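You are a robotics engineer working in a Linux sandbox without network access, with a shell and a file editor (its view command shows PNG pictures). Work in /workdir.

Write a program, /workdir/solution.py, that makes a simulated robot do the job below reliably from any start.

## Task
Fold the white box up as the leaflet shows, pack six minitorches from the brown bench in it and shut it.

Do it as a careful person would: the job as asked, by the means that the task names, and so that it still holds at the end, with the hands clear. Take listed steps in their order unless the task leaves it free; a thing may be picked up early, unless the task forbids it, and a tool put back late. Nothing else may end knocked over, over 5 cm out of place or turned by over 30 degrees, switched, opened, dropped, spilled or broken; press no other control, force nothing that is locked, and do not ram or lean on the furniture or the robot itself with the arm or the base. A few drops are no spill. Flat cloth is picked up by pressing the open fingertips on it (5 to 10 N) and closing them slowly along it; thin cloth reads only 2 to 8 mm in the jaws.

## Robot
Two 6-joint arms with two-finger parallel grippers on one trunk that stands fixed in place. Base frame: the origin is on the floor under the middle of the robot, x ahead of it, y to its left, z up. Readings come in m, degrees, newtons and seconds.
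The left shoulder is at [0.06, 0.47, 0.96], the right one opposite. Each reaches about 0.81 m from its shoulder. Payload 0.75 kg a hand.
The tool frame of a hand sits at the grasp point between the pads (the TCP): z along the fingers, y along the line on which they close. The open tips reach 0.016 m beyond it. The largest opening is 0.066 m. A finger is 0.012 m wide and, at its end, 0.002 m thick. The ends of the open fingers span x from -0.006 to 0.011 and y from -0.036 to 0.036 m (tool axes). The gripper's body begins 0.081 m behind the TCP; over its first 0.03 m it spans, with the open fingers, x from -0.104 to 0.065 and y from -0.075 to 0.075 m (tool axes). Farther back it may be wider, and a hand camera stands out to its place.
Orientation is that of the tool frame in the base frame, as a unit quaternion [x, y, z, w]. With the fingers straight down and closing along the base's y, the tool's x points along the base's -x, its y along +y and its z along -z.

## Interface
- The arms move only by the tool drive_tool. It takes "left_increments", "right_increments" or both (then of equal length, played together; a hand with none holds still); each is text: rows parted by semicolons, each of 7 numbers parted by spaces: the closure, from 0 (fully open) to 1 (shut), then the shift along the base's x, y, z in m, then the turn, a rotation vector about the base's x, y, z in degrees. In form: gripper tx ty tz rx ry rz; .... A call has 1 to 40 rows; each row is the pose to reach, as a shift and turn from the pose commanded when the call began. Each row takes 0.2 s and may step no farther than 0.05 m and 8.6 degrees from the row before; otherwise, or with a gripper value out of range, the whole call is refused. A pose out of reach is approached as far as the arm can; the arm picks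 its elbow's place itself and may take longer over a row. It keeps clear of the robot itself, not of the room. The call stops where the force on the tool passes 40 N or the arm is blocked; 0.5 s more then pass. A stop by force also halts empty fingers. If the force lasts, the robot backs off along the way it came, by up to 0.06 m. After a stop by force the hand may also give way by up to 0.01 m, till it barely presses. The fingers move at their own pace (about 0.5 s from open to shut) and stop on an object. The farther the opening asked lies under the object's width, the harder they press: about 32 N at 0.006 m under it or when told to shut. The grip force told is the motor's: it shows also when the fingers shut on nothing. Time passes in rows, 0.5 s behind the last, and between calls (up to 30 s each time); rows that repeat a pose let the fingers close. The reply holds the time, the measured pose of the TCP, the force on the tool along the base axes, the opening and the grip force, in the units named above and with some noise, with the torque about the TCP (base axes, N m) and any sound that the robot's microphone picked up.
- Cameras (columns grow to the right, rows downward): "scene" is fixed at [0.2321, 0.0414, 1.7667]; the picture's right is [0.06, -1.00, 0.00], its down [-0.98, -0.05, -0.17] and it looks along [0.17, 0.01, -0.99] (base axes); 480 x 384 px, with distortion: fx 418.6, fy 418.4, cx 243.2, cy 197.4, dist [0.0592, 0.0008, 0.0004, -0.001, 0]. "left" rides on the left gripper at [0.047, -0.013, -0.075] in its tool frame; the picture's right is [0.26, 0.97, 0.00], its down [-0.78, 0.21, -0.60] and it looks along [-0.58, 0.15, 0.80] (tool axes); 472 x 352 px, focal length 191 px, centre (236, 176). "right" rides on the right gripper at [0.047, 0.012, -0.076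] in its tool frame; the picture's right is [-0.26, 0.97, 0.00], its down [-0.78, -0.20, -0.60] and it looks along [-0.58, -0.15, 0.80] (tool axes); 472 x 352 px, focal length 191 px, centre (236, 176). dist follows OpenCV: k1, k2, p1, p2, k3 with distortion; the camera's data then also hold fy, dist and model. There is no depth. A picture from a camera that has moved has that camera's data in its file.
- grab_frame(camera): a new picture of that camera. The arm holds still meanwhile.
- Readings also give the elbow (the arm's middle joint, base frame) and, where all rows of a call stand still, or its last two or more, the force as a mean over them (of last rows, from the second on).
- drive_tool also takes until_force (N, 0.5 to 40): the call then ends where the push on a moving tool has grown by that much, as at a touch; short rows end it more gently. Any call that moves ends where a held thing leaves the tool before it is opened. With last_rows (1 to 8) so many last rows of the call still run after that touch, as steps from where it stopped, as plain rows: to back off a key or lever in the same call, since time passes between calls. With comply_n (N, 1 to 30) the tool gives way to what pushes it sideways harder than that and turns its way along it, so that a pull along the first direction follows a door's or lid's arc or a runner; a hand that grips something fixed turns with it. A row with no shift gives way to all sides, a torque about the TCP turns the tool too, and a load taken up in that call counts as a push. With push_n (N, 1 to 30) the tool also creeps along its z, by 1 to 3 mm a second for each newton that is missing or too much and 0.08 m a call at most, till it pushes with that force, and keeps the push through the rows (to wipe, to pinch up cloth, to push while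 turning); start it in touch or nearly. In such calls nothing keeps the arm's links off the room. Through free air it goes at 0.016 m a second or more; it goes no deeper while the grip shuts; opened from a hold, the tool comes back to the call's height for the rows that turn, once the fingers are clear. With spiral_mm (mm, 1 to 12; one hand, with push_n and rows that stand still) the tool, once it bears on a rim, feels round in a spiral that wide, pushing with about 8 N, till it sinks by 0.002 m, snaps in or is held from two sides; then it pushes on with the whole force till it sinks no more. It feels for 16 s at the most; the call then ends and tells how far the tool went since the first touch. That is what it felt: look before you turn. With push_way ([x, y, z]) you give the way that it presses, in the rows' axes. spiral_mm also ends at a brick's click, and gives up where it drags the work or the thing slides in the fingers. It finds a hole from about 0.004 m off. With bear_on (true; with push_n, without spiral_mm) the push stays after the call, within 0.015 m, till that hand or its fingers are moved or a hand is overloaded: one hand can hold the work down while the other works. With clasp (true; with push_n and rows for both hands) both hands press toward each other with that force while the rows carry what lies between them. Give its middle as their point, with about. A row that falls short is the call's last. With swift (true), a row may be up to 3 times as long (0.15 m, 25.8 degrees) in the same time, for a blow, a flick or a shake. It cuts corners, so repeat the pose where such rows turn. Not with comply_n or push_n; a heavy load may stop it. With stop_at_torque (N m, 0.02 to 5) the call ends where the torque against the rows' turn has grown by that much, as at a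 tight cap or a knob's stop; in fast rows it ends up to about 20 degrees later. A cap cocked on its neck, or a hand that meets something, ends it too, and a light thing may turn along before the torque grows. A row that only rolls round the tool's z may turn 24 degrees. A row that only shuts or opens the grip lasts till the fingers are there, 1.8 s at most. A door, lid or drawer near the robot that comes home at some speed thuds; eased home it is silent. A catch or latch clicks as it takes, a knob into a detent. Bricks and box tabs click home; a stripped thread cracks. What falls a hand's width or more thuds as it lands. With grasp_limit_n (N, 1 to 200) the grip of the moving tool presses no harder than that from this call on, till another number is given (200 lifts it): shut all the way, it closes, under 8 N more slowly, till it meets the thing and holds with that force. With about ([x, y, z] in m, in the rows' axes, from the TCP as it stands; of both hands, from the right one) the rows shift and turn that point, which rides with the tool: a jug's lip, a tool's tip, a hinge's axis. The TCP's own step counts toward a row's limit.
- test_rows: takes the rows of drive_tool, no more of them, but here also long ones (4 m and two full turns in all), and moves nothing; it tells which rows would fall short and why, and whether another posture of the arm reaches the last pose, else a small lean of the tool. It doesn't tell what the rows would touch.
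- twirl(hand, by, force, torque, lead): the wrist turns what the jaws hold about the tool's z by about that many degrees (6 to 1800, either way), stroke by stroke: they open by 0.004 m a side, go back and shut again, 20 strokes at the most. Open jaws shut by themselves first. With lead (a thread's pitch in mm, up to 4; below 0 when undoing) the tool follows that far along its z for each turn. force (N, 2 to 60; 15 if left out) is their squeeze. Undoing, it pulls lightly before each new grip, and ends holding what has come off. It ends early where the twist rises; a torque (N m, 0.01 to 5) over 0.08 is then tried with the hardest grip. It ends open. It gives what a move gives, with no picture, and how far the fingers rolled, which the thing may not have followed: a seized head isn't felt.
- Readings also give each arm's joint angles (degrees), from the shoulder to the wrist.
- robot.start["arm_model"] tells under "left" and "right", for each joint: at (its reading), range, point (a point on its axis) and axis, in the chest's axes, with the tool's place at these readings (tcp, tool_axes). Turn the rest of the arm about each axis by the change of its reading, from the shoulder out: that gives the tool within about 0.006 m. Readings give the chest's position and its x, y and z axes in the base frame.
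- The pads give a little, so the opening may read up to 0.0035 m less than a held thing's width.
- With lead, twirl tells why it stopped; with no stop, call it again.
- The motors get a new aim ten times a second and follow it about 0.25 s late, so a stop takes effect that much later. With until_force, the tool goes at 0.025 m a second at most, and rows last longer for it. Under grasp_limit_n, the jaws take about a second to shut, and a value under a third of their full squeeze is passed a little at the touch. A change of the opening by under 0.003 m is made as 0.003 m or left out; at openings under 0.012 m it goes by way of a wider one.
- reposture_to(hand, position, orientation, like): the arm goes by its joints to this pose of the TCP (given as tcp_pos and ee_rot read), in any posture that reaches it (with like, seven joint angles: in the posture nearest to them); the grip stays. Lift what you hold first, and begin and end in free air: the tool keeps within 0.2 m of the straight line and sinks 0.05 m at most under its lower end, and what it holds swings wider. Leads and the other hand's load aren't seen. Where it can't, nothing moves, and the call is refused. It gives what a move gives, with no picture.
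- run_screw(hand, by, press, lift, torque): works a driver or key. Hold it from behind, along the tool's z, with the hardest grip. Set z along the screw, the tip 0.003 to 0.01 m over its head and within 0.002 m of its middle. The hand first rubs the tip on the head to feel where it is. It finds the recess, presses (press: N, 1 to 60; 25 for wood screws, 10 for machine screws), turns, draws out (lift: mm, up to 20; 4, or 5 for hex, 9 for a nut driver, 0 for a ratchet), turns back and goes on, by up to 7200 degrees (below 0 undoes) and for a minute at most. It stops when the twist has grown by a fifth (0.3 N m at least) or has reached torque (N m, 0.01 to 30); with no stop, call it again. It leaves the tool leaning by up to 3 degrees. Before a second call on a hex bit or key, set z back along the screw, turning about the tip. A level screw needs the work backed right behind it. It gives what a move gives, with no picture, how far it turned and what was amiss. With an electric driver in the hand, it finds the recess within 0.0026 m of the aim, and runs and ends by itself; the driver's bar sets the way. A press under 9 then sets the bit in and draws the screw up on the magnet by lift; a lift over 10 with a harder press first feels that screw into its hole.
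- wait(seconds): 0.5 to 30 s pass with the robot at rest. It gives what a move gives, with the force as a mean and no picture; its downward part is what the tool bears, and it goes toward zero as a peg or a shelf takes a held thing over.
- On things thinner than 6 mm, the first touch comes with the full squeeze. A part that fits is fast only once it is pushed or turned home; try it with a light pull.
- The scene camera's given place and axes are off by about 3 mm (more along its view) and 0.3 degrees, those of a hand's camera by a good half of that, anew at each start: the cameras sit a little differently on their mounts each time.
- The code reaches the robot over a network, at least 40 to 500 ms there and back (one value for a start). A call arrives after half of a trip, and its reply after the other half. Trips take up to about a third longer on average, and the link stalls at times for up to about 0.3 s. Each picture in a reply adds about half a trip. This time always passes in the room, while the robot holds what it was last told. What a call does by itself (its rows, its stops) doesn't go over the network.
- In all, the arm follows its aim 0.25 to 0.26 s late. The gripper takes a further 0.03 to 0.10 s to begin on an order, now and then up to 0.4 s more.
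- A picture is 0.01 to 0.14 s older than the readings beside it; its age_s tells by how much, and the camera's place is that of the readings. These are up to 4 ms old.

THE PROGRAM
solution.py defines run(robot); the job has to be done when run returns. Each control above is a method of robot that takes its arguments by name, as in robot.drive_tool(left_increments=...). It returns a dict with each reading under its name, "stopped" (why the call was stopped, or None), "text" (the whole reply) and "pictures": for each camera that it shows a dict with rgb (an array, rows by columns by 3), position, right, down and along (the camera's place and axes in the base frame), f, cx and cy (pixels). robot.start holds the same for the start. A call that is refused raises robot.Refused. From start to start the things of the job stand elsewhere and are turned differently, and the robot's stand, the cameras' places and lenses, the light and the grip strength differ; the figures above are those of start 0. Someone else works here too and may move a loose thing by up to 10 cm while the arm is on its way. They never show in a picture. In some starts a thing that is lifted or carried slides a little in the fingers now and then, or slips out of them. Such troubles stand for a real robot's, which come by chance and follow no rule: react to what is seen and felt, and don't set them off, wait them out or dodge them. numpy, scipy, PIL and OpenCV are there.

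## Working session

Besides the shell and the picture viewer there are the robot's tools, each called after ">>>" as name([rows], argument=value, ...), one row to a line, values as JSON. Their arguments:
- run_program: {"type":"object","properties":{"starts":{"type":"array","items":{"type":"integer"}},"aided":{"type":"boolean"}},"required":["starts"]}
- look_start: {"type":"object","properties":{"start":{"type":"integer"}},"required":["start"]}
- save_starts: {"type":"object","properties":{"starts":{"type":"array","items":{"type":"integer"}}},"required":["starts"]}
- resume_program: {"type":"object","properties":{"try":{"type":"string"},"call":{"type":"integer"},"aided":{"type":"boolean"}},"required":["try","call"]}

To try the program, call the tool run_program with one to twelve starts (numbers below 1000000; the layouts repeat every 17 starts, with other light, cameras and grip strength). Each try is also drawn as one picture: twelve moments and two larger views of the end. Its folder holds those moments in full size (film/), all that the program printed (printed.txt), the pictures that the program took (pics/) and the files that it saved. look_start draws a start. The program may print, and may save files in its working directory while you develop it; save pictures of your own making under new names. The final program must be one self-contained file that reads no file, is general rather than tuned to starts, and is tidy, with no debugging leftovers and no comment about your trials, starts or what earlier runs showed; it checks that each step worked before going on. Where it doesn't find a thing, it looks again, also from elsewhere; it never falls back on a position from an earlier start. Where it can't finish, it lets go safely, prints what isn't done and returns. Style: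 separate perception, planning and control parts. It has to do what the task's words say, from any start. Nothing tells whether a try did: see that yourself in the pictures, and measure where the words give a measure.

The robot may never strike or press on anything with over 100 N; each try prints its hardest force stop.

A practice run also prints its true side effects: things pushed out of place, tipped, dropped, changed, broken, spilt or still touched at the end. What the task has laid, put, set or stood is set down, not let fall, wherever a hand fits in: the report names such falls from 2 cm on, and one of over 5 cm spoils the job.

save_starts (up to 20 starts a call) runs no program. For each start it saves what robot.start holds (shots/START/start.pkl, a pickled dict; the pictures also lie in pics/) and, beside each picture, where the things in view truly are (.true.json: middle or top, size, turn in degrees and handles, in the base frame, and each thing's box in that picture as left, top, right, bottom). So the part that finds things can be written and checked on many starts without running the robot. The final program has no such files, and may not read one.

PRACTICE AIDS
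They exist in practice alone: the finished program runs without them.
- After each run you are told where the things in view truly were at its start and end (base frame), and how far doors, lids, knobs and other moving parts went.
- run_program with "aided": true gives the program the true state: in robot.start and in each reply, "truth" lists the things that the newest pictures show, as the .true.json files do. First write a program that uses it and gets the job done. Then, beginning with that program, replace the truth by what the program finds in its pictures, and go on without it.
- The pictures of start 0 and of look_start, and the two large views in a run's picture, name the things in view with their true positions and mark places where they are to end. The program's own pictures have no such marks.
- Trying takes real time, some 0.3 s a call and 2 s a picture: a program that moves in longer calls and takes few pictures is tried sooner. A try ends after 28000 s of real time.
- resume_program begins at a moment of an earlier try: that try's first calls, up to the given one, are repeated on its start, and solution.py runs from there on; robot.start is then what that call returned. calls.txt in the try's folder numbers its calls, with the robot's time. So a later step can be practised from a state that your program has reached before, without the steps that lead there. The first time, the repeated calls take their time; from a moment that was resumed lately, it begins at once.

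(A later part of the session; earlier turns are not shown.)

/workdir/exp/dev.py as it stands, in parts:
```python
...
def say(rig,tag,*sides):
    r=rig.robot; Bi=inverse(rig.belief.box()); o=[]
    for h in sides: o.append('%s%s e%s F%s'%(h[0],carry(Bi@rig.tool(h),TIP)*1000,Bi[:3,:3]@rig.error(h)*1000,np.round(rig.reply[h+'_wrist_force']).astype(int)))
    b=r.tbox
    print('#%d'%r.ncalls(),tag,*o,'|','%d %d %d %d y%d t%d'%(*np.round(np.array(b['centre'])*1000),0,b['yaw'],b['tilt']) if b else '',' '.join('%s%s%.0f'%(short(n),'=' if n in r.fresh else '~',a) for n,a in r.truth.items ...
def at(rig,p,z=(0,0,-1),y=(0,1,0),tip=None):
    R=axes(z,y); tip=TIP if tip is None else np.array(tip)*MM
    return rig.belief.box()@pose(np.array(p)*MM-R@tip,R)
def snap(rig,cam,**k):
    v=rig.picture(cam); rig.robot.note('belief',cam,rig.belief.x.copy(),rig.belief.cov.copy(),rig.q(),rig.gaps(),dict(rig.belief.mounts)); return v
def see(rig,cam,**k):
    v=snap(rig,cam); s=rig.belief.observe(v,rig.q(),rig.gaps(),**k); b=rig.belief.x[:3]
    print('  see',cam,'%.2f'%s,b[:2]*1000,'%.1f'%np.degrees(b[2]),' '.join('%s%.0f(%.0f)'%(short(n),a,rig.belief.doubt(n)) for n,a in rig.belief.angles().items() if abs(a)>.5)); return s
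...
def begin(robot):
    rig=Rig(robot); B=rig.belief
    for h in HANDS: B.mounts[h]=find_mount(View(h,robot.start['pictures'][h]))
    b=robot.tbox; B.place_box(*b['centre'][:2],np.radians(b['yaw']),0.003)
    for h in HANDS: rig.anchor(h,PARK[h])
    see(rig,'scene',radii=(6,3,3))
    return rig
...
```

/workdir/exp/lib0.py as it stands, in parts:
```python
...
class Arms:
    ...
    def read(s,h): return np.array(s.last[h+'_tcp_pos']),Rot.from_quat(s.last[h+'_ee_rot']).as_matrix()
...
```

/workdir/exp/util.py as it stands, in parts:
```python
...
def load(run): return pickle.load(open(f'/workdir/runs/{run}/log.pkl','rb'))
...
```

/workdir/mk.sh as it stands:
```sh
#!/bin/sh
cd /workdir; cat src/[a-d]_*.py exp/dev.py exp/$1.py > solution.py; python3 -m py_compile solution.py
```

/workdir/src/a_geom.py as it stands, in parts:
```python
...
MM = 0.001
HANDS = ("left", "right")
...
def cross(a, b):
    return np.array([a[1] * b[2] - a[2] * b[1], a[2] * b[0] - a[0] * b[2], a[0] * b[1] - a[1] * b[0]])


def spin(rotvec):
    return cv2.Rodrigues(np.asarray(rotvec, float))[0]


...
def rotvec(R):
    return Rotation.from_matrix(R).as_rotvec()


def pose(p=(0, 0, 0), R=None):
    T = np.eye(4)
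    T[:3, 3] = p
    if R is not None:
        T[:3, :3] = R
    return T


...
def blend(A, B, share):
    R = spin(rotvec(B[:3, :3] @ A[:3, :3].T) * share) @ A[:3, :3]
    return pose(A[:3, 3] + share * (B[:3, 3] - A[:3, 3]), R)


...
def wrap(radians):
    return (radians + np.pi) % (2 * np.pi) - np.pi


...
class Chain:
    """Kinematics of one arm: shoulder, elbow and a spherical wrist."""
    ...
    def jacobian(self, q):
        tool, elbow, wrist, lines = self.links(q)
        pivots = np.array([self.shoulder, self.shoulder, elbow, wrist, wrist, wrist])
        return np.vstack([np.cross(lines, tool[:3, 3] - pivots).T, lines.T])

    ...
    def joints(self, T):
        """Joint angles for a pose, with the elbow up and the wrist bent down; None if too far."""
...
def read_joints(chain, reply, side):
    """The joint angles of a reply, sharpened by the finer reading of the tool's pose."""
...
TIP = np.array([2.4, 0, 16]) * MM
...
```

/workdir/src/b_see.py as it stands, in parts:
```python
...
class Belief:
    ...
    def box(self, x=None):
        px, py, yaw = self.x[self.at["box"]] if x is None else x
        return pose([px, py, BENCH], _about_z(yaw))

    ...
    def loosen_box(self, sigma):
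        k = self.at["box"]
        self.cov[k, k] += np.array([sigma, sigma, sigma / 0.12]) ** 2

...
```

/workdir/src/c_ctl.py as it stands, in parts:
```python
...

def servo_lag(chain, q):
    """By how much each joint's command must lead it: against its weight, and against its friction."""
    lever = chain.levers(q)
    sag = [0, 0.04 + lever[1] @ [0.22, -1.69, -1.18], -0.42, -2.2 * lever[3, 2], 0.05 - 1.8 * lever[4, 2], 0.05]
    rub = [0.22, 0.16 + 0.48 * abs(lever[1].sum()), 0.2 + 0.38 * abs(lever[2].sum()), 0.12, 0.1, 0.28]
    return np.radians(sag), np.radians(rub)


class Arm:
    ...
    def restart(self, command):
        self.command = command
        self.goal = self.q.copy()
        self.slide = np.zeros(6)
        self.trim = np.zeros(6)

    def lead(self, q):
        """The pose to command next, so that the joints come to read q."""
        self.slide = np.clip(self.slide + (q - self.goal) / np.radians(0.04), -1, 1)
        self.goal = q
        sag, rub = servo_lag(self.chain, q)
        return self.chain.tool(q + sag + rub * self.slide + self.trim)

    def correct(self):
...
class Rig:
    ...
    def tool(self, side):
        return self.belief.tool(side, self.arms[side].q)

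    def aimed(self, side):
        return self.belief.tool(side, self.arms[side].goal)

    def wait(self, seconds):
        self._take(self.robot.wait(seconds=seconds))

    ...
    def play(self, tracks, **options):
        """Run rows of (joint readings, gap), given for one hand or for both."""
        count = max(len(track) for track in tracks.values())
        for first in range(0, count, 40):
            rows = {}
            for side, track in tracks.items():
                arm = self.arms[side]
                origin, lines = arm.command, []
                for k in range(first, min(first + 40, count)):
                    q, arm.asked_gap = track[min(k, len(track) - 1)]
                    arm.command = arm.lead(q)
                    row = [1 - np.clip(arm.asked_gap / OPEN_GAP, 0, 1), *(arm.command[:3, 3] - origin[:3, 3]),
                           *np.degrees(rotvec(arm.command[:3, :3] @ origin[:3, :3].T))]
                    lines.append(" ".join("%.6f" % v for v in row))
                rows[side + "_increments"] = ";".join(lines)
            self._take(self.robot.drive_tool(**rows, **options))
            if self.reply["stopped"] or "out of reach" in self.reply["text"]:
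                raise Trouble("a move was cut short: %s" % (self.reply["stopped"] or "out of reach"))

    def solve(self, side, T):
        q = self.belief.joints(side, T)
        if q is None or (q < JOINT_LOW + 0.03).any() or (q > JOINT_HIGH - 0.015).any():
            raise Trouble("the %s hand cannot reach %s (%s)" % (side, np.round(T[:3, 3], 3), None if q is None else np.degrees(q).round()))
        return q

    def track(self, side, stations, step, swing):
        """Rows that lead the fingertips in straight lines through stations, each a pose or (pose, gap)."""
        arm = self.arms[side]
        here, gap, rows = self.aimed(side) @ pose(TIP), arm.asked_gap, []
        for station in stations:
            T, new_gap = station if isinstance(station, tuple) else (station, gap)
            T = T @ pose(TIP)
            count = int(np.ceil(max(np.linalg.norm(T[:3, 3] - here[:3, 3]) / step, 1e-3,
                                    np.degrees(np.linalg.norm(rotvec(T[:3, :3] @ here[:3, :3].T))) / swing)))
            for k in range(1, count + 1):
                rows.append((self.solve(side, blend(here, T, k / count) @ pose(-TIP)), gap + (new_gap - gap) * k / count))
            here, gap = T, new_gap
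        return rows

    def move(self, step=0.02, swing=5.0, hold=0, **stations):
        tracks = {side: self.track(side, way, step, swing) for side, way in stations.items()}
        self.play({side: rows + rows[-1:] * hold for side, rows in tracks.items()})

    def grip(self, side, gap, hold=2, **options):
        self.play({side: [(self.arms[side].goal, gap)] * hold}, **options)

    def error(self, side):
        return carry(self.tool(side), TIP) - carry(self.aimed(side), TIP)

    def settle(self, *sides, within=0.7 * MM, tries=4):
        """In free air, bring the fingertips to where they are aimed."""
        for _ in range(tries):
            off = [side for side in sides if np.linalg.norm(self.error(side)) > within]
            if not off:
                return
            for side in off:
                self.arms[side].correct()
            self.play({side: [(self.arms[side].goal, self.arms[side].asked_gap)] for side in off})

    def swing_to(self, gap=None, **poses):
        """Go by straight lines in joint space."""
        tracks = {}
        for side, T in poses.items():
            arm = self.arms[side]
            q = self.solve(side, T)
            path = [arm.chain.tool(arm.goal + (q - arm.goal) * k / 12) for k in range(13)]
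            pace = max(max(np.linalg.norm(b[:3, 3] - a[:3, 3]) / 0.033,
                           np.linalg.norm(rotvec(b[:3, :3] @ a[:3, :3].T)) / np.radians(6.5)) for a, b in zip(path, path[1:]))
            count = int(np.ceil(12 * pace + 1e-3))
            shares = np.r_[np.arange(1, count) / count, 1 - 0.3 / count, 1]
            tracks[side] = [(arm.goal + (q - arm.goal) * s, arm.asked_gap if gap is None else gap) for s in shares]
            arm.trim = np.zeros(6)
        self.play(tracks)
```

>>> run_program(starts=[0], aided=true)

```text
start 0: the program ran to its end; ended at 134 s after 95 calls; force stops 0; side effects: none; picture: runs/012_start0/film.png
truly, at the start (base frame, m): white box middle [0.453, 0.084, 0.741], turned 4.0 degrees; minitorch middle [0.413, -0.22, 0.749], turned 10.0 degrees; white box inside top [0.453, 0.086, 0.743], turned 4.0 degrees; minitorch middle [0.619, -0.194, 0.749], turned 16.0 degrees; minitorch middle [0.356, -0.164, 0.749], turned -7.0 degrees; minitorch middle [0.314, -0.24, 0.749], turned 4.0 degrees; minitorch middle [0.605, -0.136, 0.749], turned -3.0 degrees; minitorch middle [0.457, -0.165, 0.749], turned -4.0 degrees; white box left side middle [0.328, 0.075, 0.741], turned to 0.0 degrees (shut 90.0, open 0.0); white box left back ear middle [0.32, 0.184, 0.741], turned to 0.0 degrees (shut 90.0, open 0.0); white box left front ear middle [0.336, -0.038, 0.741], turned to -0.0 degrees (shut 90.0, open 0.0); white box back wall middle [0.445, 0.194, 0.741], turned to -0.0 degrees (shut 90.0, open 0.0); white box front wall middle [0.462, -0.026, 0.741], turned to -0.0 degrees (shut 90.0, open 0.0); white box left lid wing middle [0.321, 0.294, 0.741], turned to 0.0 degrees (shut 90.0,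 open 0.0); white box wall top middle [0.464, -0.054, 0.741], turned to -0.0 degrees (shut 90.0, open 0.0); white box inner wall middle [0.466, -0.081, 0.741], turned to -0.0 degrees (shut 90.0, open 0.0)
truly, at the end (base frame, m): white box middle [0.453, 0.084, 0.741], turned 4.0 degrees; minitorch middle [0.413, -0.22, 0.749], turned 10.0 degrees; white box inside top [0.453, 0.086, 0.743], turned 4.0 degrees; minitorch middle [0.619, -0.194, 0.749], turned 16.0 degrees; minitorch middle [0.356, -0.164, 0.749], turned -7.0 degrees; minitorch middle [0.314, -0.24, 0.749], turned 4.0 degrees; minitorch middle [0.605, -0.136, 0.749], turned -3.0 degrees; minitorch middle [0.457, -0.165, 0.749], turned -4.0 degrees; white box lid flap middle [0.429, 0.4, 0.741], turned to 0.0 degrees (shut 90.0, open 0.0); white box left lid wing middle [0.321, 0.294, 0.741], turned to 0.0 degrees (shut 90.0, open 0.0); white box lid middle [0.437, 0.3, 0.741], turned to 0.0 degrees (shut 90.0, open 0.0); white box right lid wing middle [0.552, 0.312, 0.741], turned to 0.0 degrees (shut 90.0, open 0.0); white box left back ear middle [0.32, 0.184, 0.741], turned to 0.0 degrees (shut 90.0, open 0.0); black plug middle [0.492, 0.68, 0.746], turned -90.0 degrees; white box back wall middle [0.445, 0.194, 0.741], turned to -0.0 degrees (shut 90.0, open 0.0); white box right back ear middle [0.57, 0.203, 0.741], turned to 0.0 degrees (shut 90.0, open 0.0)
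truly, parts that move: white box left side turns from 90 (shut) to 0 (open) degrees: 0 at the start, 0 to 0 on the way, 0 at the end; white box left back ear turns from 90 (shut) to 0 (open) degrees: 0 at the start, 0 to 0 on the way, 0 at the end; white box left front ear turns from 90 (shut) to 0 (open) degrees: -0 at the start, -0 to -0 on the way, -0 at the end; white box back wall turns from 90 (shut) to 0 (open) degrees: -0 at the start, -0 to -0 on the way, -0 at the end; white box front wall turns from 90 (shut) to 0 (open) degrees: -0 at the start, -0 to -0 on the way, -0 at the end; white box left lid wing turns from 90 (shut) to 0 (open) degrees: 0 at the start, 0 to 0 on the way, 0 at the end; white box wall top turns from 90 (shut) to 0 (open) degrees: -0 at the start, -0 to -0 on the way, -0 at the end; white box inner wall turns from 90 (shut) to 0 (open) degrees: -0 at the start, -0 to -0 on the way, -0 at the end
 ] [-0.  -1.2 -2.2 -4.3 12.6  0.8]
(0, 4, -19) [ 6.2 -5.2 -0.1] [-0.5 -1.1  0.5] [-2.   0.6  0.1] [-1.  -1.5 -1.9  1.9 12.7 -4. ]
(0, 8, -19) [ 6.1 -2.3 -3.4] [1.5 1.7 0.9] [-3.4  9.2  0.2] [ -9.7  -3.   -0.3 -10.3  14.9   1.8]
(0, 0, -19) [3.8 3.3 2.9] [ 0.6 -0.2  0.5] [-3.4  9.7  0.3] [-11.5  -3.1  -0.1   7.8  15.  -11.2]
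(0, -4, -19) [4.6 5.9 4.7] [ 1.   0.5 -0.4] [-3.9  5.2  0.1] [-6.  -3.5  0.8 -1.  14.9 -4. ]
(0, -8, -19) [0.6 0.6 4.3] [ 0.7  0.3 -0.7] [ -4.9 -27.1   0.3] [ 29.2  -4.    0.8  10.6  17.  -12.3]
(0, 0, -19) [ 2.9 -1.4  2.3] [-0.7  1.9  0.5] [-4.8 -5.9  0.2] [  7.4  -4.6   3.  -16.3  14.2  12.7]
(0, 0, -10) [-0.6 -1.8 -0.1] [-0.6  1.4  0.5] [-2.4  0.2  1.3] [-0.6 -4.2  2.6  5.   6.7 -5. ]
(0, 0, -4) [ 0.6  1.3 -5.4] [1.1 0.5 1.1] [ 0.9 -1.3 -0. ] [ 0.2 -0.6 -1.2  2.  -2.  -1. ]
(0, 0, -9) [-1.6  3.   6.6] [ 0.8 -1.  -0.4] [ 1.  -1.4  0.1] [ 0.2 -0.8 -1.3  2.7 -2.  -4.9]
(0, 0, -14) [-0.2  3.8 12.1] [-0.1 -0.6 -1.3] [ 1.1 -1.2  0.1] [ 0.3 -0.7 -1.4  2.1 -1.4 -4.7]
(0, 0, -19) [ 2.6  1.3 16.9] [3.5 1.7 0.9] [ 1.1 -1.3  0. ] [ 0.1 -0.7 -1.3  2.  -2.1 -4.7]
(3, 0, -19) [-4.6  1.  10.6] [ 0.4  0.7 -0.5] [ 1.  -1.4 -0.1] [ 0.3 -0.5 -1.3  1.9 -2.2 -4. ]
(6, 0, -19) [-7.2  1.8  9.1] [3.3 1.5 0.9] [ 1.2 -1.3 -0.3] [-0.7 -0.3 -1.8  3.2 -2.8 -3. ]
(9, 0, -19) [-5.3 -0.6  9.3] [3.2 3.3 1.3] [ 1.8 -1.4 -0.3] [-1.7 -1.  -1.7  2.9 -4.9 -5. ]
(4, 0, -19) [-4.4  3.1 17.3] [-1.3 -0.4  0.8] [ 1.9 -1.2 -0.2] [-1.6 -0.9 -1.8  2.1 -4.3 -5. ]
(0, 0, -19) [ 1.4  2.3 16.3] [-0.7  0.2 -0.7] [ 1.8 -1.4 -0.1] [-1.1 -1.  -1.6  2.1 -4.  -4. ]
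(-4, 0, -19) [ 1.7  4.  13.5] [ 0.3 -2.  -1.1] [ 1.8 -1.3  0. ] [-1.  -1.  -1.9  2.2 -3.2 -5.9]
(-8, 0, -19) [ 7.8  2.4 12.9] [ 0.  -1.1 -1.4] [ 1.7 -1.3  0.1] [-0.9 -1.2 -1.7  2.2 -3.3 -4. ]
(0, 0, -19) [-3.1  1.7  6.7] [-0.5 -1.2 -0.2] [ 1.8 -1.4 -0. ] [-1.  -0.9 -1.9  2.4 -3.5 -1.9]
(0, 4, -19) [ 2.4 -4.3  8. ] [0.3 1.1 0.8] [ 1.7 -1.4 -0. ] [-1.  -0.8 -2.1  3.  -3.1 -3. ]
(0, 8, -19) [ 1.2 -6.6 10.1] [ 0.4  1.1 -0.1] [ 1.8 -1.4 -0.1] [-1.  -1.  -1.6  1.8 -3.9 -3.1]
(0, 0, -19) [-1.2  3.5  3.2] [ 2.2 -0.2  0.2] [ 1.7 -1.4 -0.1] [-2.  -1.3 -2.2  4.9 -4.  -5. ]
(0, -4, -19) [1.4 5.9 6.3] [2.7 2.5 0.6] [ 1.8 -1.4 -0.1] [-2.5 -1.4 -2.2  5.3 -4.3 -0.9]
(0, -8, -19) [-0.3  8.6  7.5] [1.2 0.5 0.5] [ 1.7 -2.3  0. ] [-1.  -2.2 -1.8  6.1 -5.  -1. ]
(0, 0, -19) [-1.7 -1.4 15.8] [-1.3 -1.1  1.6] [ 1.7 -2.7 -0. ] [ 0.9 -1.4 -2.   4.  -4.  -1.1]
(0, 0, -10) [-4.1  1.2 -1.6] [-0.8 -1.1 -0.2] [ 1.8 -2.9  0. ] [ 0.8 -1.4 -2.5  5.1 -3.8 -4.1]
```

```bash
cd /workdir && cat runs/012_start0/printed.txt | head -52
```

```text
  see scene 0.96 [452.9  83.9] 4.1 
(0, 0, -4) [-3.1  1.3 -3.9] [ 0.9 -1.  -1.6] [ 0.2 -0.3  0.1] [ 0.6  0.1 -0.7 -0.2  1.   0.9]
(0, 0, -9) [ 1.4  2.4 10.4] [ 0.   2.4 -0.4] [ 0.1 -0.3  0. ] [ 0.8  0.  -0.1 -1.  -0.   1.9]
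(0, 0, -14) [ 1.1  1.5 12.2] [-0.3  1.5 -0.5] [ 0.1 -0.2  0. ] [ 0.6  0.  -0.1 -0.8 -0.   2.2]
(0, 0, -19) [ 2.6  2.  14.9] [-0.4  2.5 -0.4] [ 0.2 -0.1  0. ] [ 0.8  0.  -0.2 -1.9 -0.1  3.2]
(3, 0, -19) [-6.6  1.6  6.3] [ 0.2 -0.5 -1.3] [ 0.2 -0.2  0. ] [ 0.9  0.  -0.2 -1.8 -0.1  3.2]
(6, 0, -19) [-5.2  0.9  1.6] [ 0.2  2.7 -1.7] [ 1.1 -0.3 -0. ] [ 1.   0.3 -0.6 -1.  -1.9  3. ]
(9, 0, -19) [-0.2  0.8 -3.2] [ 0.6  0.7 -1.4] [ 8.2 -0.2  0.8] [  2.1   0.1  -3.1  -0.7 -16.2   3.3]
(4, 0, -19) [ 3.3 -0.2  7.8] [-0.4  0.1 -1.1] [ 5.6 -0.5  0.2] [  2.3   1.   -2.9  -0.9 -10.1   5.1]
(0, 0, -19) [ 4.1 -1.2  7.2] [ 0.2 -3.   1. ] [ 5.1 -0.3  0.2] [ 2.   1.3 -3.4 -1.6 -7.9  5.2]
(-4, 0, -19) [ 8.6 -0.4  9.3] [-0.4  0.4 -0.7] [ 3.4 -0.4  0.2] [ 2.   1.5 -3.9 -2.  -2.1  5. ]
(-8, 0, -19) [ 9.2 -1.4  8.4] [-0.7 -3.2  0. ] [ 0.6 -0.5  0.1] [ 1.9  1.  -2.6 -2.8  3.4  5.2]
(0, 0, -19) [0.6 0.7 0.6] [ 0.1 -1.1  0.9] [ 0.6 -0.5  0.1] [ 2.   1.1 -2.6 -3.   3.3  5.9]
(0, 4, -19) [-2.4 -1.1 -1.8] [-0.3 -1.6 -0.9] [1.  3.6 0.1] [-4.4  1.1 -2.7 -7.1  1.2  4. ]
(0, 8, -19) [ 2.3 -1.8 -1.5] [0.  1.7 0.5] [1.6 9.7 0.1] [-16.    1.3  -3.   -6.1  -2.1   1. ]
(0, 0, -19) [ 3.8  1.4 -1.8] [ 0.  -0.5 -1.1] [0.1 0.1 0. ] [ 1.9  1.3 -2.8 -6.3  4.9  8.9]
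(0, -4, -19) [4.4 4.7 4.2] [0.6 2.3 1. ] [-0.2 -1.1  0.1] [ 1.8  0.3 -1.1  1.1  2.9  4.1]
(0, -8, -19) [2.4 6.  6.2] [ 1.9  0.4 -0.8] [-0.3 -1.8  0.1] [ 2.9  0.2 -0.7  1.2  2.8  4.1]
(0, 0, -19) [-3.4 -1.7  1.8] [0.1 1.4 0. ] [-2.1 -0.3  0.1] [-0.5  0.3 -0.9  2.   7.9  0. ]
(0, 0, -10) [-2.5 -1.4 -2.3] [0.2 1.3 0.5] [-0.2  0.8  0.4] [-0.6  0.3 -2.2 -3.   4.9  6.2]
(0, 0, -4) [ 6.2  0.  -1.3] [-0.4 -1.9 -0.4] [-0.5 -0.1 -0. ] [ 0.2 -0.   0.1 -0.2  1.2 -0.4]
(0, 0, -9) [4.2 0.6 7.5] [-0.4  1.2  0.2] [-0.9  0.1 -0.2] [ 0.  -0.2  0.8 -0.5  1.2 -0.4]
(0, 0, -14) [2.4 0.2 9.9] [-0.1 -0.9 -0.2] [-0.8  0.2 -0.2] [-0.  -0.2  0.9 -0.8  1.  -0.4]
(0, 0, -19) [ 0.1  0.3 12.3] [ 0.2 -1.3  0.1] [-0.8  0.2 -0.3] [-0.  -0.2  1.1 -0.8  0.3 -0.4]
(3, 0, -19) [3.3 0.5 4.8] [-0.4  2.9 -0.8] [-0.7  0.2 -0.3] [ 0.3 -0.1  1.  -1.5  0.2  0.5]
(6, 0, -19) [ 4.   0.3 -0.9] [-0.1  1.9 -0.8] [ 3.8  0.3 -0. ] [  0.4  -0.5   1.1  -2.4 -12.6   0.2]
(9, 0, -19) [-7.2  0.  -0.6] [-0.1 -1.  -0.7] [4.1 0.6 0.2] [  0.5  -0.5   0.7  -3.5 -12.7   0.4]
(4, 0, -19) [2.3 0.4 8. ] [0.2 0.4 0.2] [4.2 0.6 0.1] [  0.5  -0.4   0.8  -3.5 -13.1   0.4]
(0, 0, -19) [-2.3  1.   9. ] [ 0.3 -3.5 -0.2] [2.3 0.3 0. ] [ 0.6  0.6 -1.2 -3.1 -5.   0.6]
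(-4, 0, -19) [6.3 0.  8.4] [ 0.6 -3.6  0.1] [2.  0.3 0. ] [ 0.8  0.6 -1.2 -3.2 -4.1  0.7]
(-8, 0, -19) [ 5.4  0.  10.6] [ 0.6 -4.2  0.2] [-0.2  0.2  0.1] [ 0.5  0.5 -1.2 -2.3  2.3  0.7]
(0, 0, -19) [5.9 0.2 1.4] [-0.7 -0.3 -0.3] [-0.3  0.2 -0.1] [ 0.6  0.7 -1.2 -2.6  2.2  0.3]
(0, 4, -19) [ 0.8 -2.9  0.2] [ 1.1  1.2 -0.3] [-0.3  5.3 -0.1] [-3.8  0.7 -1.1 -6.4  2.2  2.7]
(0, 8, -19) [-0.2 -1.1 -0.1] [-0.4  0.7  1.4] [-0.9 25.6 -0.1] [-24.5   0.7  -1.1 -13.1   2.2   1.5]
(0, 0, -19) [-7.   0.7  0.7] [ 0.3 -0.9 -0.6] [-0.1 -2.2 -0.2] [ 3.3  1.  -1.8 -2.4  2.4  2.7]
(0, -4, -19) [-0.7 -0.5 -0.6] [-0.5  1.2 -0.1] [ -0.1 -13.8   0.1] [13.6  0.8 -1.9  6.   2.3  2.7]
(0, -8, -19) [ 4.   1.  -1.4] [ 0.4  1.4 -0.7] [ -0.5 -26.6   0.1] [26.7  0.8 -1.8  9.8  2.3  2.6]
(0, 0, -19) [-4.6 -0.2  0. ] [ 0.  -1.3  1.2] [-0.3  3.4  0. ] [-3.   0.8 -1.8 -2.5  3.3  1.6]
(0, 0, -10) [ 3.  -0.3 -1.9] [-0.5  1.3 -0.2] [0.8 3.6 0.5] [-2.9  0.8 -2.9 -3.4  2.2  1.8]
(0, 0, -4) [ 4.4 -1.1  4.9] [-0.3  1.3  0.1] [ 0.2 -0.1  0. ] [-0.3  0.1  0.2  8.6 -1.  -9.3]
(0, 0, -9) [ 3.3 -2.1  5.8] [ 0.1 -2.7  0.7] [ 0.1 -0.1 -0. ] [ -0.8  -0.    0.8  16.9  -2.  -18.1]
(0, 0, -14) [ 0.2 -0.2  8.6] [ 0.4 -3.6 -0.6] [ 0. -0.  0.] [  0.6   0.   -0.8 -12.2   1.8  10.9]
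(0, 0, -19) [ 6.4 -1.2  8.1] [-0.1 -2.3  0.4] [-0.1  0.   0. ] [-0.   0.  -1.1 -0.2  2.8 -2.1]
(3, 0, -19) [-1.1  0.5  2.5] [ 0.  -2.6  0. ] [-0.1  0.   0. ] [-0.3  0.2 -2.8  4.   6.9 -6.9]
(6, 0, -19) [-1.9  0.   0.8] [ 0.  -0.3 -0.7] [-0.4  0.   0. ] [  0.7   0.1  -3.3 -14.4   8.9  13.7]
(9, 0, -19) [ 2.  -0.2 -1. ] [-0.7  1.8  0.5] [1.3 0.3 1.2] [  0.4  -0.2  -3.1 -14.4   3.   13.6]
(4, 0, -19) [ 0.6 -1.6  9.8] [ 0.  -0.4  0.3] [0.1 0.2 0.1] [-0.1  0.4 -2.9 -3.2  6.   1.9]
(0, 0, -19) [ 5.7 -0.9  9. ] [ 0.3 -2.9  0.2] [-0.   0.1  0.1] [-0.7  0.2 -2.5  7.8  5.8 -8.1]
(-4, 0, -19) [6.1 0.3 8.8] [ 1.  -3.6 -1.4] [-1.4  0.1  0.1] [ 0.3 -1.1 -2.1 -8.1 10.8  3. ]
(-8, 0, -19) [12.7  0.8  9.7] [ 0.6 -1.8 -1. ] [-1.6  0.   0.1] [ 0.3 -1.2 -2.1 -7.2 11.6  2.8]
(0, 0, -19) [ 7.8 -1.1 -1.6] [0.  0.7 0.4] [-1.8  0.1  0. ] [-0.  -1.2 -2.2 -4.3 12.6  0.8]
(0, 4, -19) [ 6.2 -5.2 -0.1] [-0.5 -1.1  0.5] [-2.   0.6  0.1] [-1.  -1.5 -1.9  1.9 12.7 -4. ]
```

```bash
cd /workdir && cat > exp/stiff.py <<'EOF'
import pickle,sys
exec(open('/workdir/src/a_geom.py').read()); exec(open('/workdir/src/b_see.py').read()); exec(open('/workdir/src/c_ctl.py').read())
from scipy.optimize import least_squares
np.set_printoptions(precision=2,suppress=True,linewidth=200)
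D=[]
for run in sys.argv[1:]:
    L=pickle.load(open(f'/workdir/runs/{run}/log.pkl','rb'))
    ch={h:Chain(h,L[0][2]) for h in HANDS}; cmd={}
    for n,k,r in L[1:]:
        if n=='reposture_to': cmd[k['hand']]=pose(k['position'],Rotation.from_quat(k['orientation']).as_matrix())
        if n=='drive_tool':
            for h in HANDS:
                if h+'_increments' in k:
                    row=np.array(k[h+'_increments'].split(';')[-1].split(),float)
                    cmd[h]=pose(cmd[h][:3,3]+row[1:4],spin(np.radians(row[4:]))@cmd[h][:3,:3])
                    q=read_joints(ch[h],r,h); qc=ch[h].joints(cmd[h]); 
                    if abs(q[4])>0.3: D.append((wrap(qc-q)-servo_lag(ch[h],q)[0],ch[h].jacobian(q),np.r_[r[h+'_wrist_force'],r[h+'_wrist_torque']],run))
# torque about joints from the read force
e=np.array([d[0] for d in D]); t=np.array([-d[1][:3].T@d[2][:3] for d in D]); m=np.array([d[3].startswith('012') for d in D])
import cv2
img=np.full((600,1500,3),255,np.uint8)
for j in range(5):
    x0=150+300*j; cv2.line(img,(x0,0),(x0,600),(0,0,0)); cv2.line(img,(x0-140,300),(x0+140,300),(0,0,0))
    for a,b,c in zip(np.degrees(e[:,j]),t[:,j],m): cv2.circle(img,(int(x0+a*60),int(300-b*30)),2,(0,0,255) if c else (255,0,0),-1)
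cv2.imwrite('v/a.png',img)
EOF
python3 exp/stiff.py 009_start0 010_start0 011_start0 008_start0 012_start0
```

```text
(no output)
```

View /workdir/v/a.png

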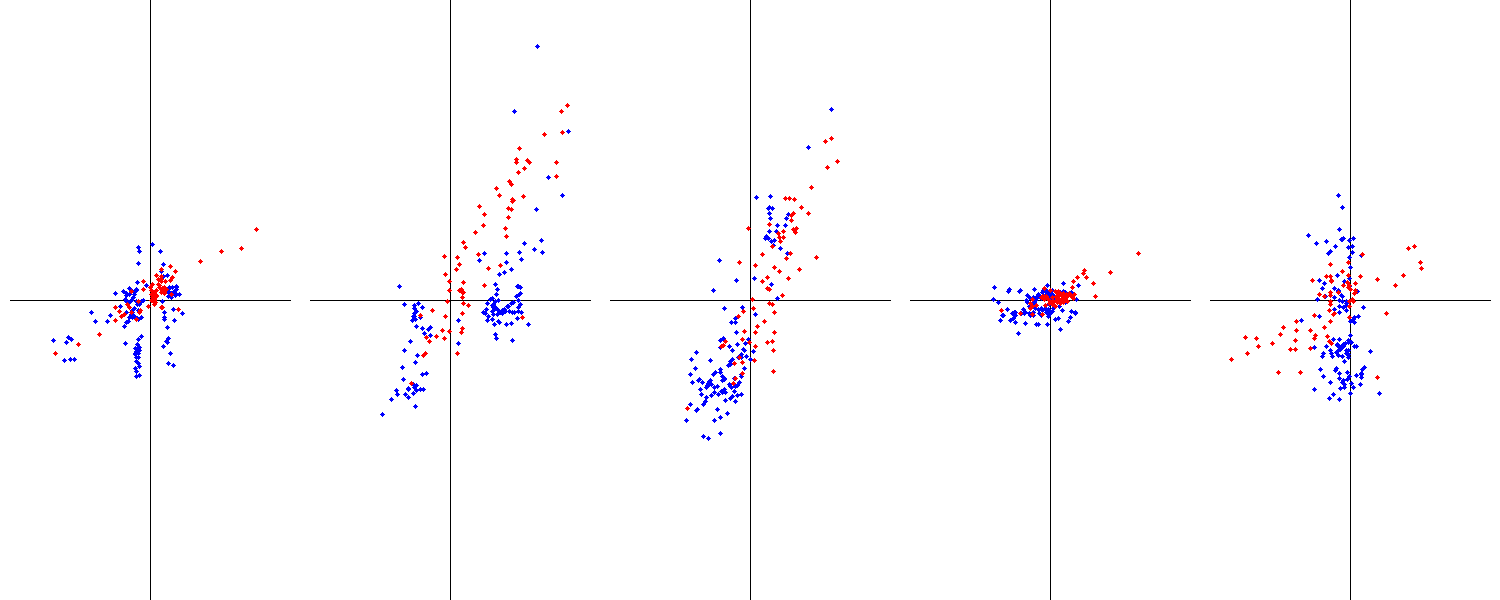

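```bash
cd /workdir && python3 - <<'EOF'
s=open('src/c_ctl.py').read()
s=s.replace('''def servo_lag(chain, q):''','''STIFFNESS = np.array([75.0, 230.0, 225.0, 60.0, 58.0, 20.0])
NO_PUSH = np.zeros(3)


class Station:
    """A pose of the tool on its way, with the opening and the push (a force at a point of the tool) wanted there."""

    def __init__(self, T, gap=None, push=NO_PUSH, point=TIP):
        self.T, self.gap, self.push, self.point = T, gap, np.asarray(push, float), np.asarray(point, float)


def servo_lag(chain, q):''')
s=s.replace('''        self.goal = self.q.copy()
        self.slide''','''        self.goal = self.q.copy()
        self.push, self.strain = NO_PUSH, np.zeros(6)
        self.slide''')
s=s.replace('''    def lead(self, q):
        """The pose to command next, so that the joints come to read q."""
        self.slide = np.clip(self.slide + (q - self.goal) / np.radians(0.04), -1, 1)
        self.goal = q
        sag, rub = servo_lag(self.chain, q)
        return self.chain.tool(q + sag + rub * self.slide + self.trim)
''','''    def lead(self, q, push, point):
        """The pose to command next, so that the joints come to read q while a point of the tool pushes."""
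        strain = self.chain.jacobian(q).T @ np.r_[push, cross(self.chain.tool(q)[:3, :3] @ point, push)] / STIFFNESS
        self.slide = np.clip(self.slide + (q - self.goal + strain - self.strain) / np.radians(0.04), -1, 1)
        self.goal, self.push, self.strain = q, push, strain
        sag, rub = servo_lag(self.chain, q)
        return self.chain.tool(q + strain + sag + rub * self.slide + self.trim)
''')
s=s.replace('''                    q, arm.asked_gap = track[min(k, len(track) - 1)]
                    arm.command = arm.lead(q)''','''                    q, arm.asked_gap, push, point = track[min(k, len(track) - 1)]
                    arm.command = arm.lead(q, push, point)''')
s=s.replace('"""Run rows of (joint readings, gap), given','"""Run rows of (joint readings, gap, push, its point), given')
a=s.index('    def track('); b=s.index('    def error(')
s=s[:a]+'''    def track(self, side, stations, step, swing):
        """Rows that lead each station's point of the tool to it in a straight line."""
        arm = self.arms[side]
        last, rows = Station(self.aimed(side), arm.asked_gap, arm.push), []
        for station in stations:
            station = station if isinstance(station, Station) else Station(station)
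            gap = last.gap if station.gap is None else station.gap
            A, B = last.T @ pose(station.point), station.T @ pose(station.point)
            count = int(np.ceil(max(np.linalg.norm(B[:3, 3] - A[:3, 3]) / step, np.linalg.norm(station.push - last.push) / 6,
                                    np.degrees(np.linalg.norm(rotvec(B[:3, :3] @ A[:3, :3].T))) / swing, 1e-3)))
            for share in np.arange(1, count + 1) / count:
                rows.append((self.solve(side, blend(A, B, share) @ pose(-station.point)), last.gap + (gap - last.gap) * share,
                             last.push + (station.push - last.push) * share, station.point))
            last = Station(station.T, gap, station.push)
        return rows

    def move(self, step=0.02, swing=5.0, hold=0, left=None, right=None, **options):
        tracks = {side: self.track(side, way, step, swing) for side, way in zip(HANDS, (left, right)) if way}
        self.play({side: rows + rows[-1:] * hold for side, rows in tracks.items()}, **options)

    def grip(self, side, gap, hold=2, **options):
        self.play({side: [(self.arms[side].goal, gap, self.arms[side].push, TIP)] * hold}, **options)

'''+s[b:]
s=s.replace("[(self.arms[side].goal, self.arms[side].asked_gap)] for side in off","[(self.arms[side].goal, self.arms[side].asked_gap, NO_PUSH, TIP)] for side in off")
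s=s.replace("arm.asked_gap if gap is None else gap) for s in shares]","arm.asked_gap if gap is None else gap, NO_PUSH, TIP) for s in shares]")
open('src/c_ctl.py','w').write(s)
s=open('exp/dev.py').read()
s=s.replace("np.round(rig.reply[h+'_wrist_force']).astype(int)))","np.round(rig.reply[h+'_wrist_force']).astype(int))+' g%.1f/%.0f'%(rig.arms[h].gap*1000,rig.reply[h+'_grasp_force']))")
s=s.replace("'%d %d %d %d y%d t%d'%(*np.round(np.array(b['centre'])*1000),0,b['yaw'],b['tilt'])","'%d %d %d y%d t%d'%(*np.round(np.array(b['centre'])*1000),b['yaw'],b['tilt'])")
s+='''
def S(rig,p,z=(0,0,-1),y=(0,1,0),tip=None,gap=None,push=(0,0,0)):
    return Station(at(rig,p,z,y,tip),None if gap is None else gap*MM,rig.belief.box()[:3,:3]@np.array(push,float),TIP if tip is None else np.array(tip)*MM)
def sd(a): return np.sin(np.radians(a))
def cd(a): return np.cos(np.radians(a))
'''
open('exp/dev.py','w').write(s)
EOF
cat > exp/e6.py <<'EOF'
def main(robot):
    rig=begin(robot); B=rig.belief
    dn=(0,0,-1); XL=(1,0,0); Y=0
    rig.swing_to(left=at(rig,(-60,60,130),dn,(0,1,0))); see(rig,'left',radii=(25,16,10,6,3,3))
    def L(a,z,gap,push=0,ask=None,x=-96): return S(rig,(x,Y,z),(sd(a),0,-cd(a)),XL,(2.4,gap/2+1.2,16),gap if ask is None else ask,(0,0,-push))
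    rig.move(left=[L(2.3,40,58)]); see(rig,'left')
    rig.move(left=[L(2.3,6,58)],step=.01); rig.settle('left'); say(rig,'low','left')
    rig.move(left=[L(2.3,2.7,58),L(2.3,2.7,58,18)],step=.003); say(rig,'press','left')
    rig.move(left=[L(2.3,2.7,52.5,18,45)],hold=3,grasp_limit_n=10); say(rig,'pinch','left')
    for a in (0,-3,-7,-12,-20,-30,-40,-50):
        rig.move(left=[L(a,2.7,52.5,18,45)],swing=3); say(rig,f'{a}','left')
    rig.move(left=[L(-50,2.7,66,10)],swing=3); say(rig,'open','left')
    rig.wait(5); say(rig,'wait'); rig.wait(30); say(rig,'wait')
    rig.move(left=[L(0,2.7,66,10)],swing=5); say(rig,'upright','left')
    for g in (40,20,10,0): rig.move(left=[L(0,2.7,max(g,3),10,g,x=-96 if g>10 else -99)],hold=2,step=.006,grasp_limit_n=200); say(rig,f'g{g}','left')
    for a in (-10,-20,-30,-40):
        rig.move(left=[L(a,4,3,3,0,x=-99)],hold=1); say(rig,f'{a}','left')
        rig.move(left=[L(0,4,3,3,0,x=-99),L(0,4,30,3,x=-86)],hold=1); say(rig,'free','left')
        rig.move(left=[L(0,4,3,3,0,x=-99)],hold=2)
    snap(rig,'scene')
EOF
./mk.sh e6
```

```text
(no output)
```

>>> run_program(starts=[0], aided=true)

```text
start 0: the program ran to its end; ended at 31 s after 21 calls; force stops 0; side effects: sample box is still touched; picture: runs/013_start0/film.png
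truly, at the start (base frame, m): white box middle [0.453, 0.084, 0.741], turned 4.0 degrees; minitorch middle [0.413, -0.22, 0.749], turned 10.0 degrees; white box inside top [0.453, 0.086, 0.743], turned 4.0 degrees; minitorch middle [0.619, -0.194, 0.749], turned 16.0 degrees; minitorch middle [0.356, -0.164, 0.749], turned -7.0 degrees; minitorch middle [0.314, -0.24, 0.749], turned 4.0 degrees; minitorch middle [0.605, -0.136, 0.749], turned -3.0 degrees; minitorch middle [0.457, -0.165, 0.749], turned -4.0 degrees; white box left side middle [0.328, 0.075, 0.741], turned to 0.0 degrees (shut 90.0, open 0.0); white box left back ear middle [0.32, 0.184, 0.741], turned to 0.0 degrees (shut 90.0, open 0.0); white box left front ear middle [0.336, -0.038, 0.741], turned to -0.0 degrees (shut 90.0, open 0.0); white box back wall middle [0.445, 0.194, 0.741], turned to -0.0 degrees (shut 90.0, open 0.0); white box front wall middle [0.462, -0.026, 0.741], turned to -0.0 degrees (shut 90.0, open 0.0); white box left lid wing middle [0.321, 0.294, 0.741], turned to 0.0 degrees (shut 90.0, open 0.0); white box wall top middle [0.464, -0.054, 0.741], turned to -0.0 degrees (shut 90.0, open 0.0); white box inner wall middle [0.466, -0.081, 0.741], turned to -0.0 degrees (shut 90.0, open 0.0)
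truly, at the end (base frame, m): white box middle [0.453, 0.084, 0.741], turned 4.0 degrees; minitorch middle [0.413, -0.22, 0.749], turned 10.0 degrees; white box inside top [0.453, 0.086, 0.743], turned 4.0 degrees; minitorch middle [0.619, -0.194, 0.749], turned 16.0 degrees; minitorch middle [0.356, -0.164, 0.749], turned -7.0 degrees; minitorch middle [0.314, -0.24, 0.749], turned 4.0 degrees; minitorch middle [0.605, -0.136, 0.749], turned -3.0 degrees; minitorch middle [0.457, -0.165, 0.749], turned -4.0 degrees; white box left side middle [0.328, 0.075, 0.741], turned to 0.1 degrees (shut 90.0, open 0.0); white box left front ear middle [0.336, -0.037, 0.742], turned to 0.0 degrees (shut 90.0, open 0.0); white box left back ear middle [0.32, 0.185, 0.742], turned to 0.1 degrees (shut 90.0, open 0.0); white box front wall middle [0.461, -0.026, 0.742], turned to 0.0 degrees (shut 90.0, open 0.0); white box back wall middle [0.445, 0.194, 0.742], turned to 0.1 degrees (shut 90.0, open 0.0); white box wall top middle [0.463, -0.054, 0.742], turned to -0.0 degrees (shut 90.0, open 0.0); white box inner wall middle [0.465, -0.081, 0.742], turned to -0.0 degrees (shut 90.0, open 0.0); white box left lid wing middle [0.321, 0.294, 0.742], turned to 0.0 degrees (shut 90.0, open 0.0)
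truly, parts that move: white box left side turns from 90 (shut) to 0 (open) degrees: 0 at the start, 0 to 9.6 on the way, 0.1 at the end; white box left back ear turns from 90 (shut) to 0 (open) degrees: 0 at the start, 0 to 0.1 on the way, 0.1 at the end; white box left front ear turns from 90 (shut) to 0 (open) degrees: -0 at the start, -0 to -0 on the way, 0 at the end; white box back wall turns from 90 (shut) to 0 (open) degrees: -0 at the start, -0 to 0.1 on the way, 0.1 at the end; white box front wall turns from 90 (shut) to 0 (open) degrees: -0 at the start, -0 to -0 on the way, 0 at the end; white box left lid wing turns from 90 (shut) to 0 (open) degrees: 0 at the start, 0 to 0 on the way, 0 at the end; white box wall top turns from 90 (shut) to 0 (open) degrees: -0 at the start, -0 to -0 on the way, -0 at the end; white box inner wall turns from 90 (shut) to 0 (open) degrees: -0 at the start, -0 to -0 on the way, -0 at the end
  see scene 0.96 [452.9  83.9] 4.1 
  see left 0.92 [452.9  84.5] 4.0 
  see left 0.91 [453.5  84.2] 4.0 
#12 low l[-126.    -2.7    7.1] e[ 0.2 -2.7  2.3] F[  7 -10  -6] g57.1/0 | 453 84 741 y4 t0 
#13 press l[-127.1   -1.8    2.2] e[-1.  -1.8  0.7] F[ 0 -2 21] g57.1/1 | 453 84 741 y4 t0 
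#14 pinch l[-123.6   -1.5    2.2] e[-0.2 -1.5  0.6] F[-2  2 20] g49.8/9 | 453 84 741 y4 t0 
#15 0 l[-123.5   -1.3    3.1] e[-0.1 -1.3  0.4] F[-4  4 21] g49.8/9 | 453 84 741 y4 t0 NS=2
#16 -3 l[-123.5   -1.6    4.7] e[-0.  -1.6  0.5] F[-5  4 20] g49.8/8 | 453 84 741 y4 t0 NS=6
#17 -7 l[-123.3   -1.5    6.1] e[-0.  -1.5  0.1] F[-6  6 20] g49.6/8 | 453 84 741 y4 t0 NS=10
#18 -12 l[-121.6   -1.4    8. ] e[ 1.2 -1.4 -0.4] F[-3  4 19] g46.8/0 | 453 84 741 y4 t0 
#19 -20 l[-120.5   -1.7   11.4] e[ 1.3 -1.7 -0.7] F[-3  4 19] g46.2/0 | 453 84 741 y4 t0 
#20 -30 l[-118.4   -1.6   15. ] e[ 1.3 -1.6 -1.4] F[-4  4 19] g45.9/0 | 453 84 741 y4 t0 
#21 -40 l[-115.7   -2.    18.4] e[ 1.3 -2.1 -1.9] F[-6  6 20] g45.1/0 | 453 84 741 y4 t0 
TROUBLE the left hand cannot reach [0.4 0.1 0.8] ([ 40.  72.  36.  35. 109. -48.])
```

```bash
cd /workdir && cat > exp/e6.py <<'EOF'
def main(robot):
    rig=begin(robot); B=rig.belief
    dn=(0,0,-1); XL=(1,0,0); Y=50
    rig.swing_to(left=at(rig,(-60,60,130),dn,(0,1,0))); see(rig,'left',radii=(25,16,10,6,3,3))
    def L(a,z,gap,push=0,ask=None,x=-96): return S(rig,(x,Y,z),(sd(a),0,-cd(a)),XL,(2.4,gap/2+1.2,16),gap if ask is None else ask,(0,0,-push))
    for G in (5,13,20,30):
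        rig.move(left=[L(2.5,30,58)]); B.loosen_box(0.002); see(rig,'left')
        rig.move(left=[L(2.5,6,58)],step=.01); rig.settle('left')
        rig.move(left=[L(2.5,2.7,58),L(2.5,2.7,58,24)],step=.003); say(rig,'press','left')
        rig.move(left=[L(2.5,2.7,52.5,24,42)],hold=5,grasp_limit_n=G); say(rig,f'pinch {G}','left')
        out=''
        for a in (-1,-4,-7,-10,-13,-16,-20,-25,-30,-35,-40):
            rig.move(left=[L(a,2.7,52.5,24,42)],swing=3); out+=' %d:%.1f(g%.1f/%.0f)'%(a,robot.truth['near side'],rig.arms['left'].gap*1000,rig.reply['left_grasp_force'])
            if robot.truth['near side']<-a-6: break
        print(out)
        rig.move(left=[L(a,2.7,66,10)],swing=3); say(rig,'open','left')
        if robot.truth['near side']>4: break
    rig.wait(5); say(rig,'wait'); rig.wait(30); say(rig,'wait')
EOF
./mk.sh e6
```

```text
(no output)
```

>>> run_program(starts=[0], aided=true)

```text
start 0: the program ran to its end; ended at 88 s after 39 calls; force stops 0; side effects: sample box is still touched; picture: runs/014_start0/film.png
truly, at the start (base frame, m): white box middle [0.453, 0.084, 0.741], turned 4.0 degrees; minitorch middle [0.413, -0.22, 0.749], turned 10.0 degrees; white box inside top [0.453, 0.086, 0.743], turned 4.0 degrees; minitorch middle [0.619, -0.194, 0.749], turned 16.0 degrees; minitorch middle [0.356, -0.164, 0.749], turned -7.0 degrees; minitorch middle [0.314, -0.24, 0.749], turned 4.0 degrees; minitorch middle [0.605, -0.136, 0.749], turned -3.0 degrees; minitorch middle [0.457, -0.165, 0.749], turned -4.0 degrees; white box left side middle [0.328, 0.075, 0.741], turned to 0.0 degrees (shut 90.0, open 0.0); white box left back ear middle [0.32, 0.184, 0.741], turned to 0.0 degrees (shut 90.0, open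 0.0); white box left front ear middle [0.336, -0.038, 0.741], turned to -0.0 degrees (shut 90.0, open 0.0); white box back wall middle [0.445, 0.194, 0.741], turned to -0.0 degrees (shut 90.0, open 0.0); white box front wall middle [0.462, -0.026, 0.741], turned to -0.0 degrees (shut 90.0, open 0.0); white box left lid wing middle [0.321, 0.294, 0.741], turned to 0.0 degrees (shut 90.0, open 0.0); white box wall top middle [0.464, -0.054, 0.741], turned to -0.0 degrees (shut 90.0, open 0.0); white box inner wall middle [0.466, -0.081, 0.741], turned to -0.0 degrees (shut 90.0, open 0.0)
truly, at the end (base frame, m): white box middle [0.455, 0.084, 0.741], turned 4.0 degrees; minitorch middle [0.413, -0.22, 0.749], turned 10.0 degrees; white box inside top [0.455, 0.086, 0.743], turned 4.0 degrees; minitorch middle [0.619, -0.194, 0.749], turned 16.0 degrees; minitorch middle [0.356, -0.164, 0.749], turned -7.0 degrees; minitorch middle [0.314, -0.24, 0.749], turned 4.0 degrees; minitorch middle [0.605, -0.136, 0.749], turned -3.0 degrees; minitorch middle [0.457, -0.165, 0.749], turned -4.0 degrees; white box left side middle [0.33, 0.074, 0.748], turned to 15.5 degrees (shut 90.0, open 0.0); white box left back ear middle [0.322, 0.184, 0.748], turned to 0.4 degrees (shut 90.0, open 0.0); white box back wall middle [0.446, 0.194, 0.742], turned to 0.2 degrees (shut 90.0, open 0.0); white box left front ear middle [0.339, -0.038, 0.748], turned to 0.1 degrees (shut 90.0, open 0.0); white box left lid wing middle [0.323, 0.294, 0.742], turned to 0.0 degrees (shut 90.0, open 0.0); white box front wall middle [0.463, -0.027, 0.742], turned to 0.5 degrees (shut 90.0, open 0.0); white box lid middle [0.438, 0.299, 0.742], turned to -0.2 degrees (shut 90.0, open 0.0); white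 box wall top middle [0.465, -0.054, 0.742], turned to -0.0 degrees (shut 90.0, open 0.0)
truly, parts that move: white box left side turns from 90 (shut) to 0 (open) degrees: 0 at the start, 0 to 41.9 on the way, 15.5 at the end; white box left back ear turns from 90 (shut) to 0 (open) degrees: 0 at the start, 0 to 0.4 on the way, 0.4 at the end; white box left front ear turns from 90 (shut) to 0 (open) degrees: -0 at the start, -0 to 0.2 on the way, 0.1 at the end; white box back wall turns from 90 (shut) to 0 (open) degrees: -0 at the start, -0 to 0.2 on the way, 0.2 at the end; white box front wall turns from 90 (shut) to 0 (open) degrees: -0 at the start, -0 to 0.5 on the way, 0.5 at the end; white box left lid wing turns from 90 (shut) to 0 (open) degrees: 0 at the start, 0 to 0 on the way, 0 at the end; white box wall top turns from 90 (shut) to 0 (open) degrees: -0 at the start, -0 to -0 on the way, -0 at the end; white box inner wall turns from 90 (shut) to 0 (open) degrees: -0 at the start, -0 to -0 on the way, -0 at the end
  see scene 0.96 [452.9  83.9] 4.1 
  see left 0.92 [452.9  84.5] 4.0 
  see left 0.92 [454.   83.3] 4.4 
#12 press l[-126.5   51.8    1.8] e[-0.4  1.8  0.4] F[ 2  0 28] g56.6/0 | 453 84 741 y4 t0 
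#13 pinch 5 l[-124.    51.6    2. ] e[-0.6  1.6  0.5] F[-5  6 26] g50.4/7 | 452 84 741 y4 t0 
 -1:3.9(g50.4/7) -4:6.6(g50.1/7) -7:10.1(g50.1/6) -10:13.0(g50.1/6) -13:0.2(g44.0/0)
#19 open l[-130.1   51.2   10.8] e[-0.8  1.2  0.4] F[ 7 -7  3] g65.8/0 | 454 84 741 y4 t0 
  see left 0.87 [454.2  83.9] 4.3 
#24 press l[-125.8   50.5    1.5] e[0.3 0.5 0.2] F[ 2 -3 30] g57.1/0 | 453 84 741 y4 t0 
#25 pinch 13 l[-123.4   50.6    1.7] e[0.  0.6 0.2] F[-4  4 28] g51.0/12 | 453 84 741 y4 t0 NS=1
 -1:3.9(g51.0/11) -4:7.1(g51.0/10) -7:10.6(g50.7/11) -10:13.4(g50.7/12) -13:16.5(g50.4/12) -16:19.9(g50.1/11) -20:23.9(g50.1/10) -25:29.0(g49.6/12) -30:32.3(g45.4/12) -35:36.8(g45.4/12) -40:41.9(g45.1/11)
#37 open l[-125.6   49.1   25.1] e[-3.4 -0.9  0.4] F[ 8 -7  6] g65.0/0 | 455 84 741 y4 t0 NS=16
#38 wait | 455 84 741 y4 t0 NS=16
#39 wait | 455 84 741 y4 t0 NS=16
```

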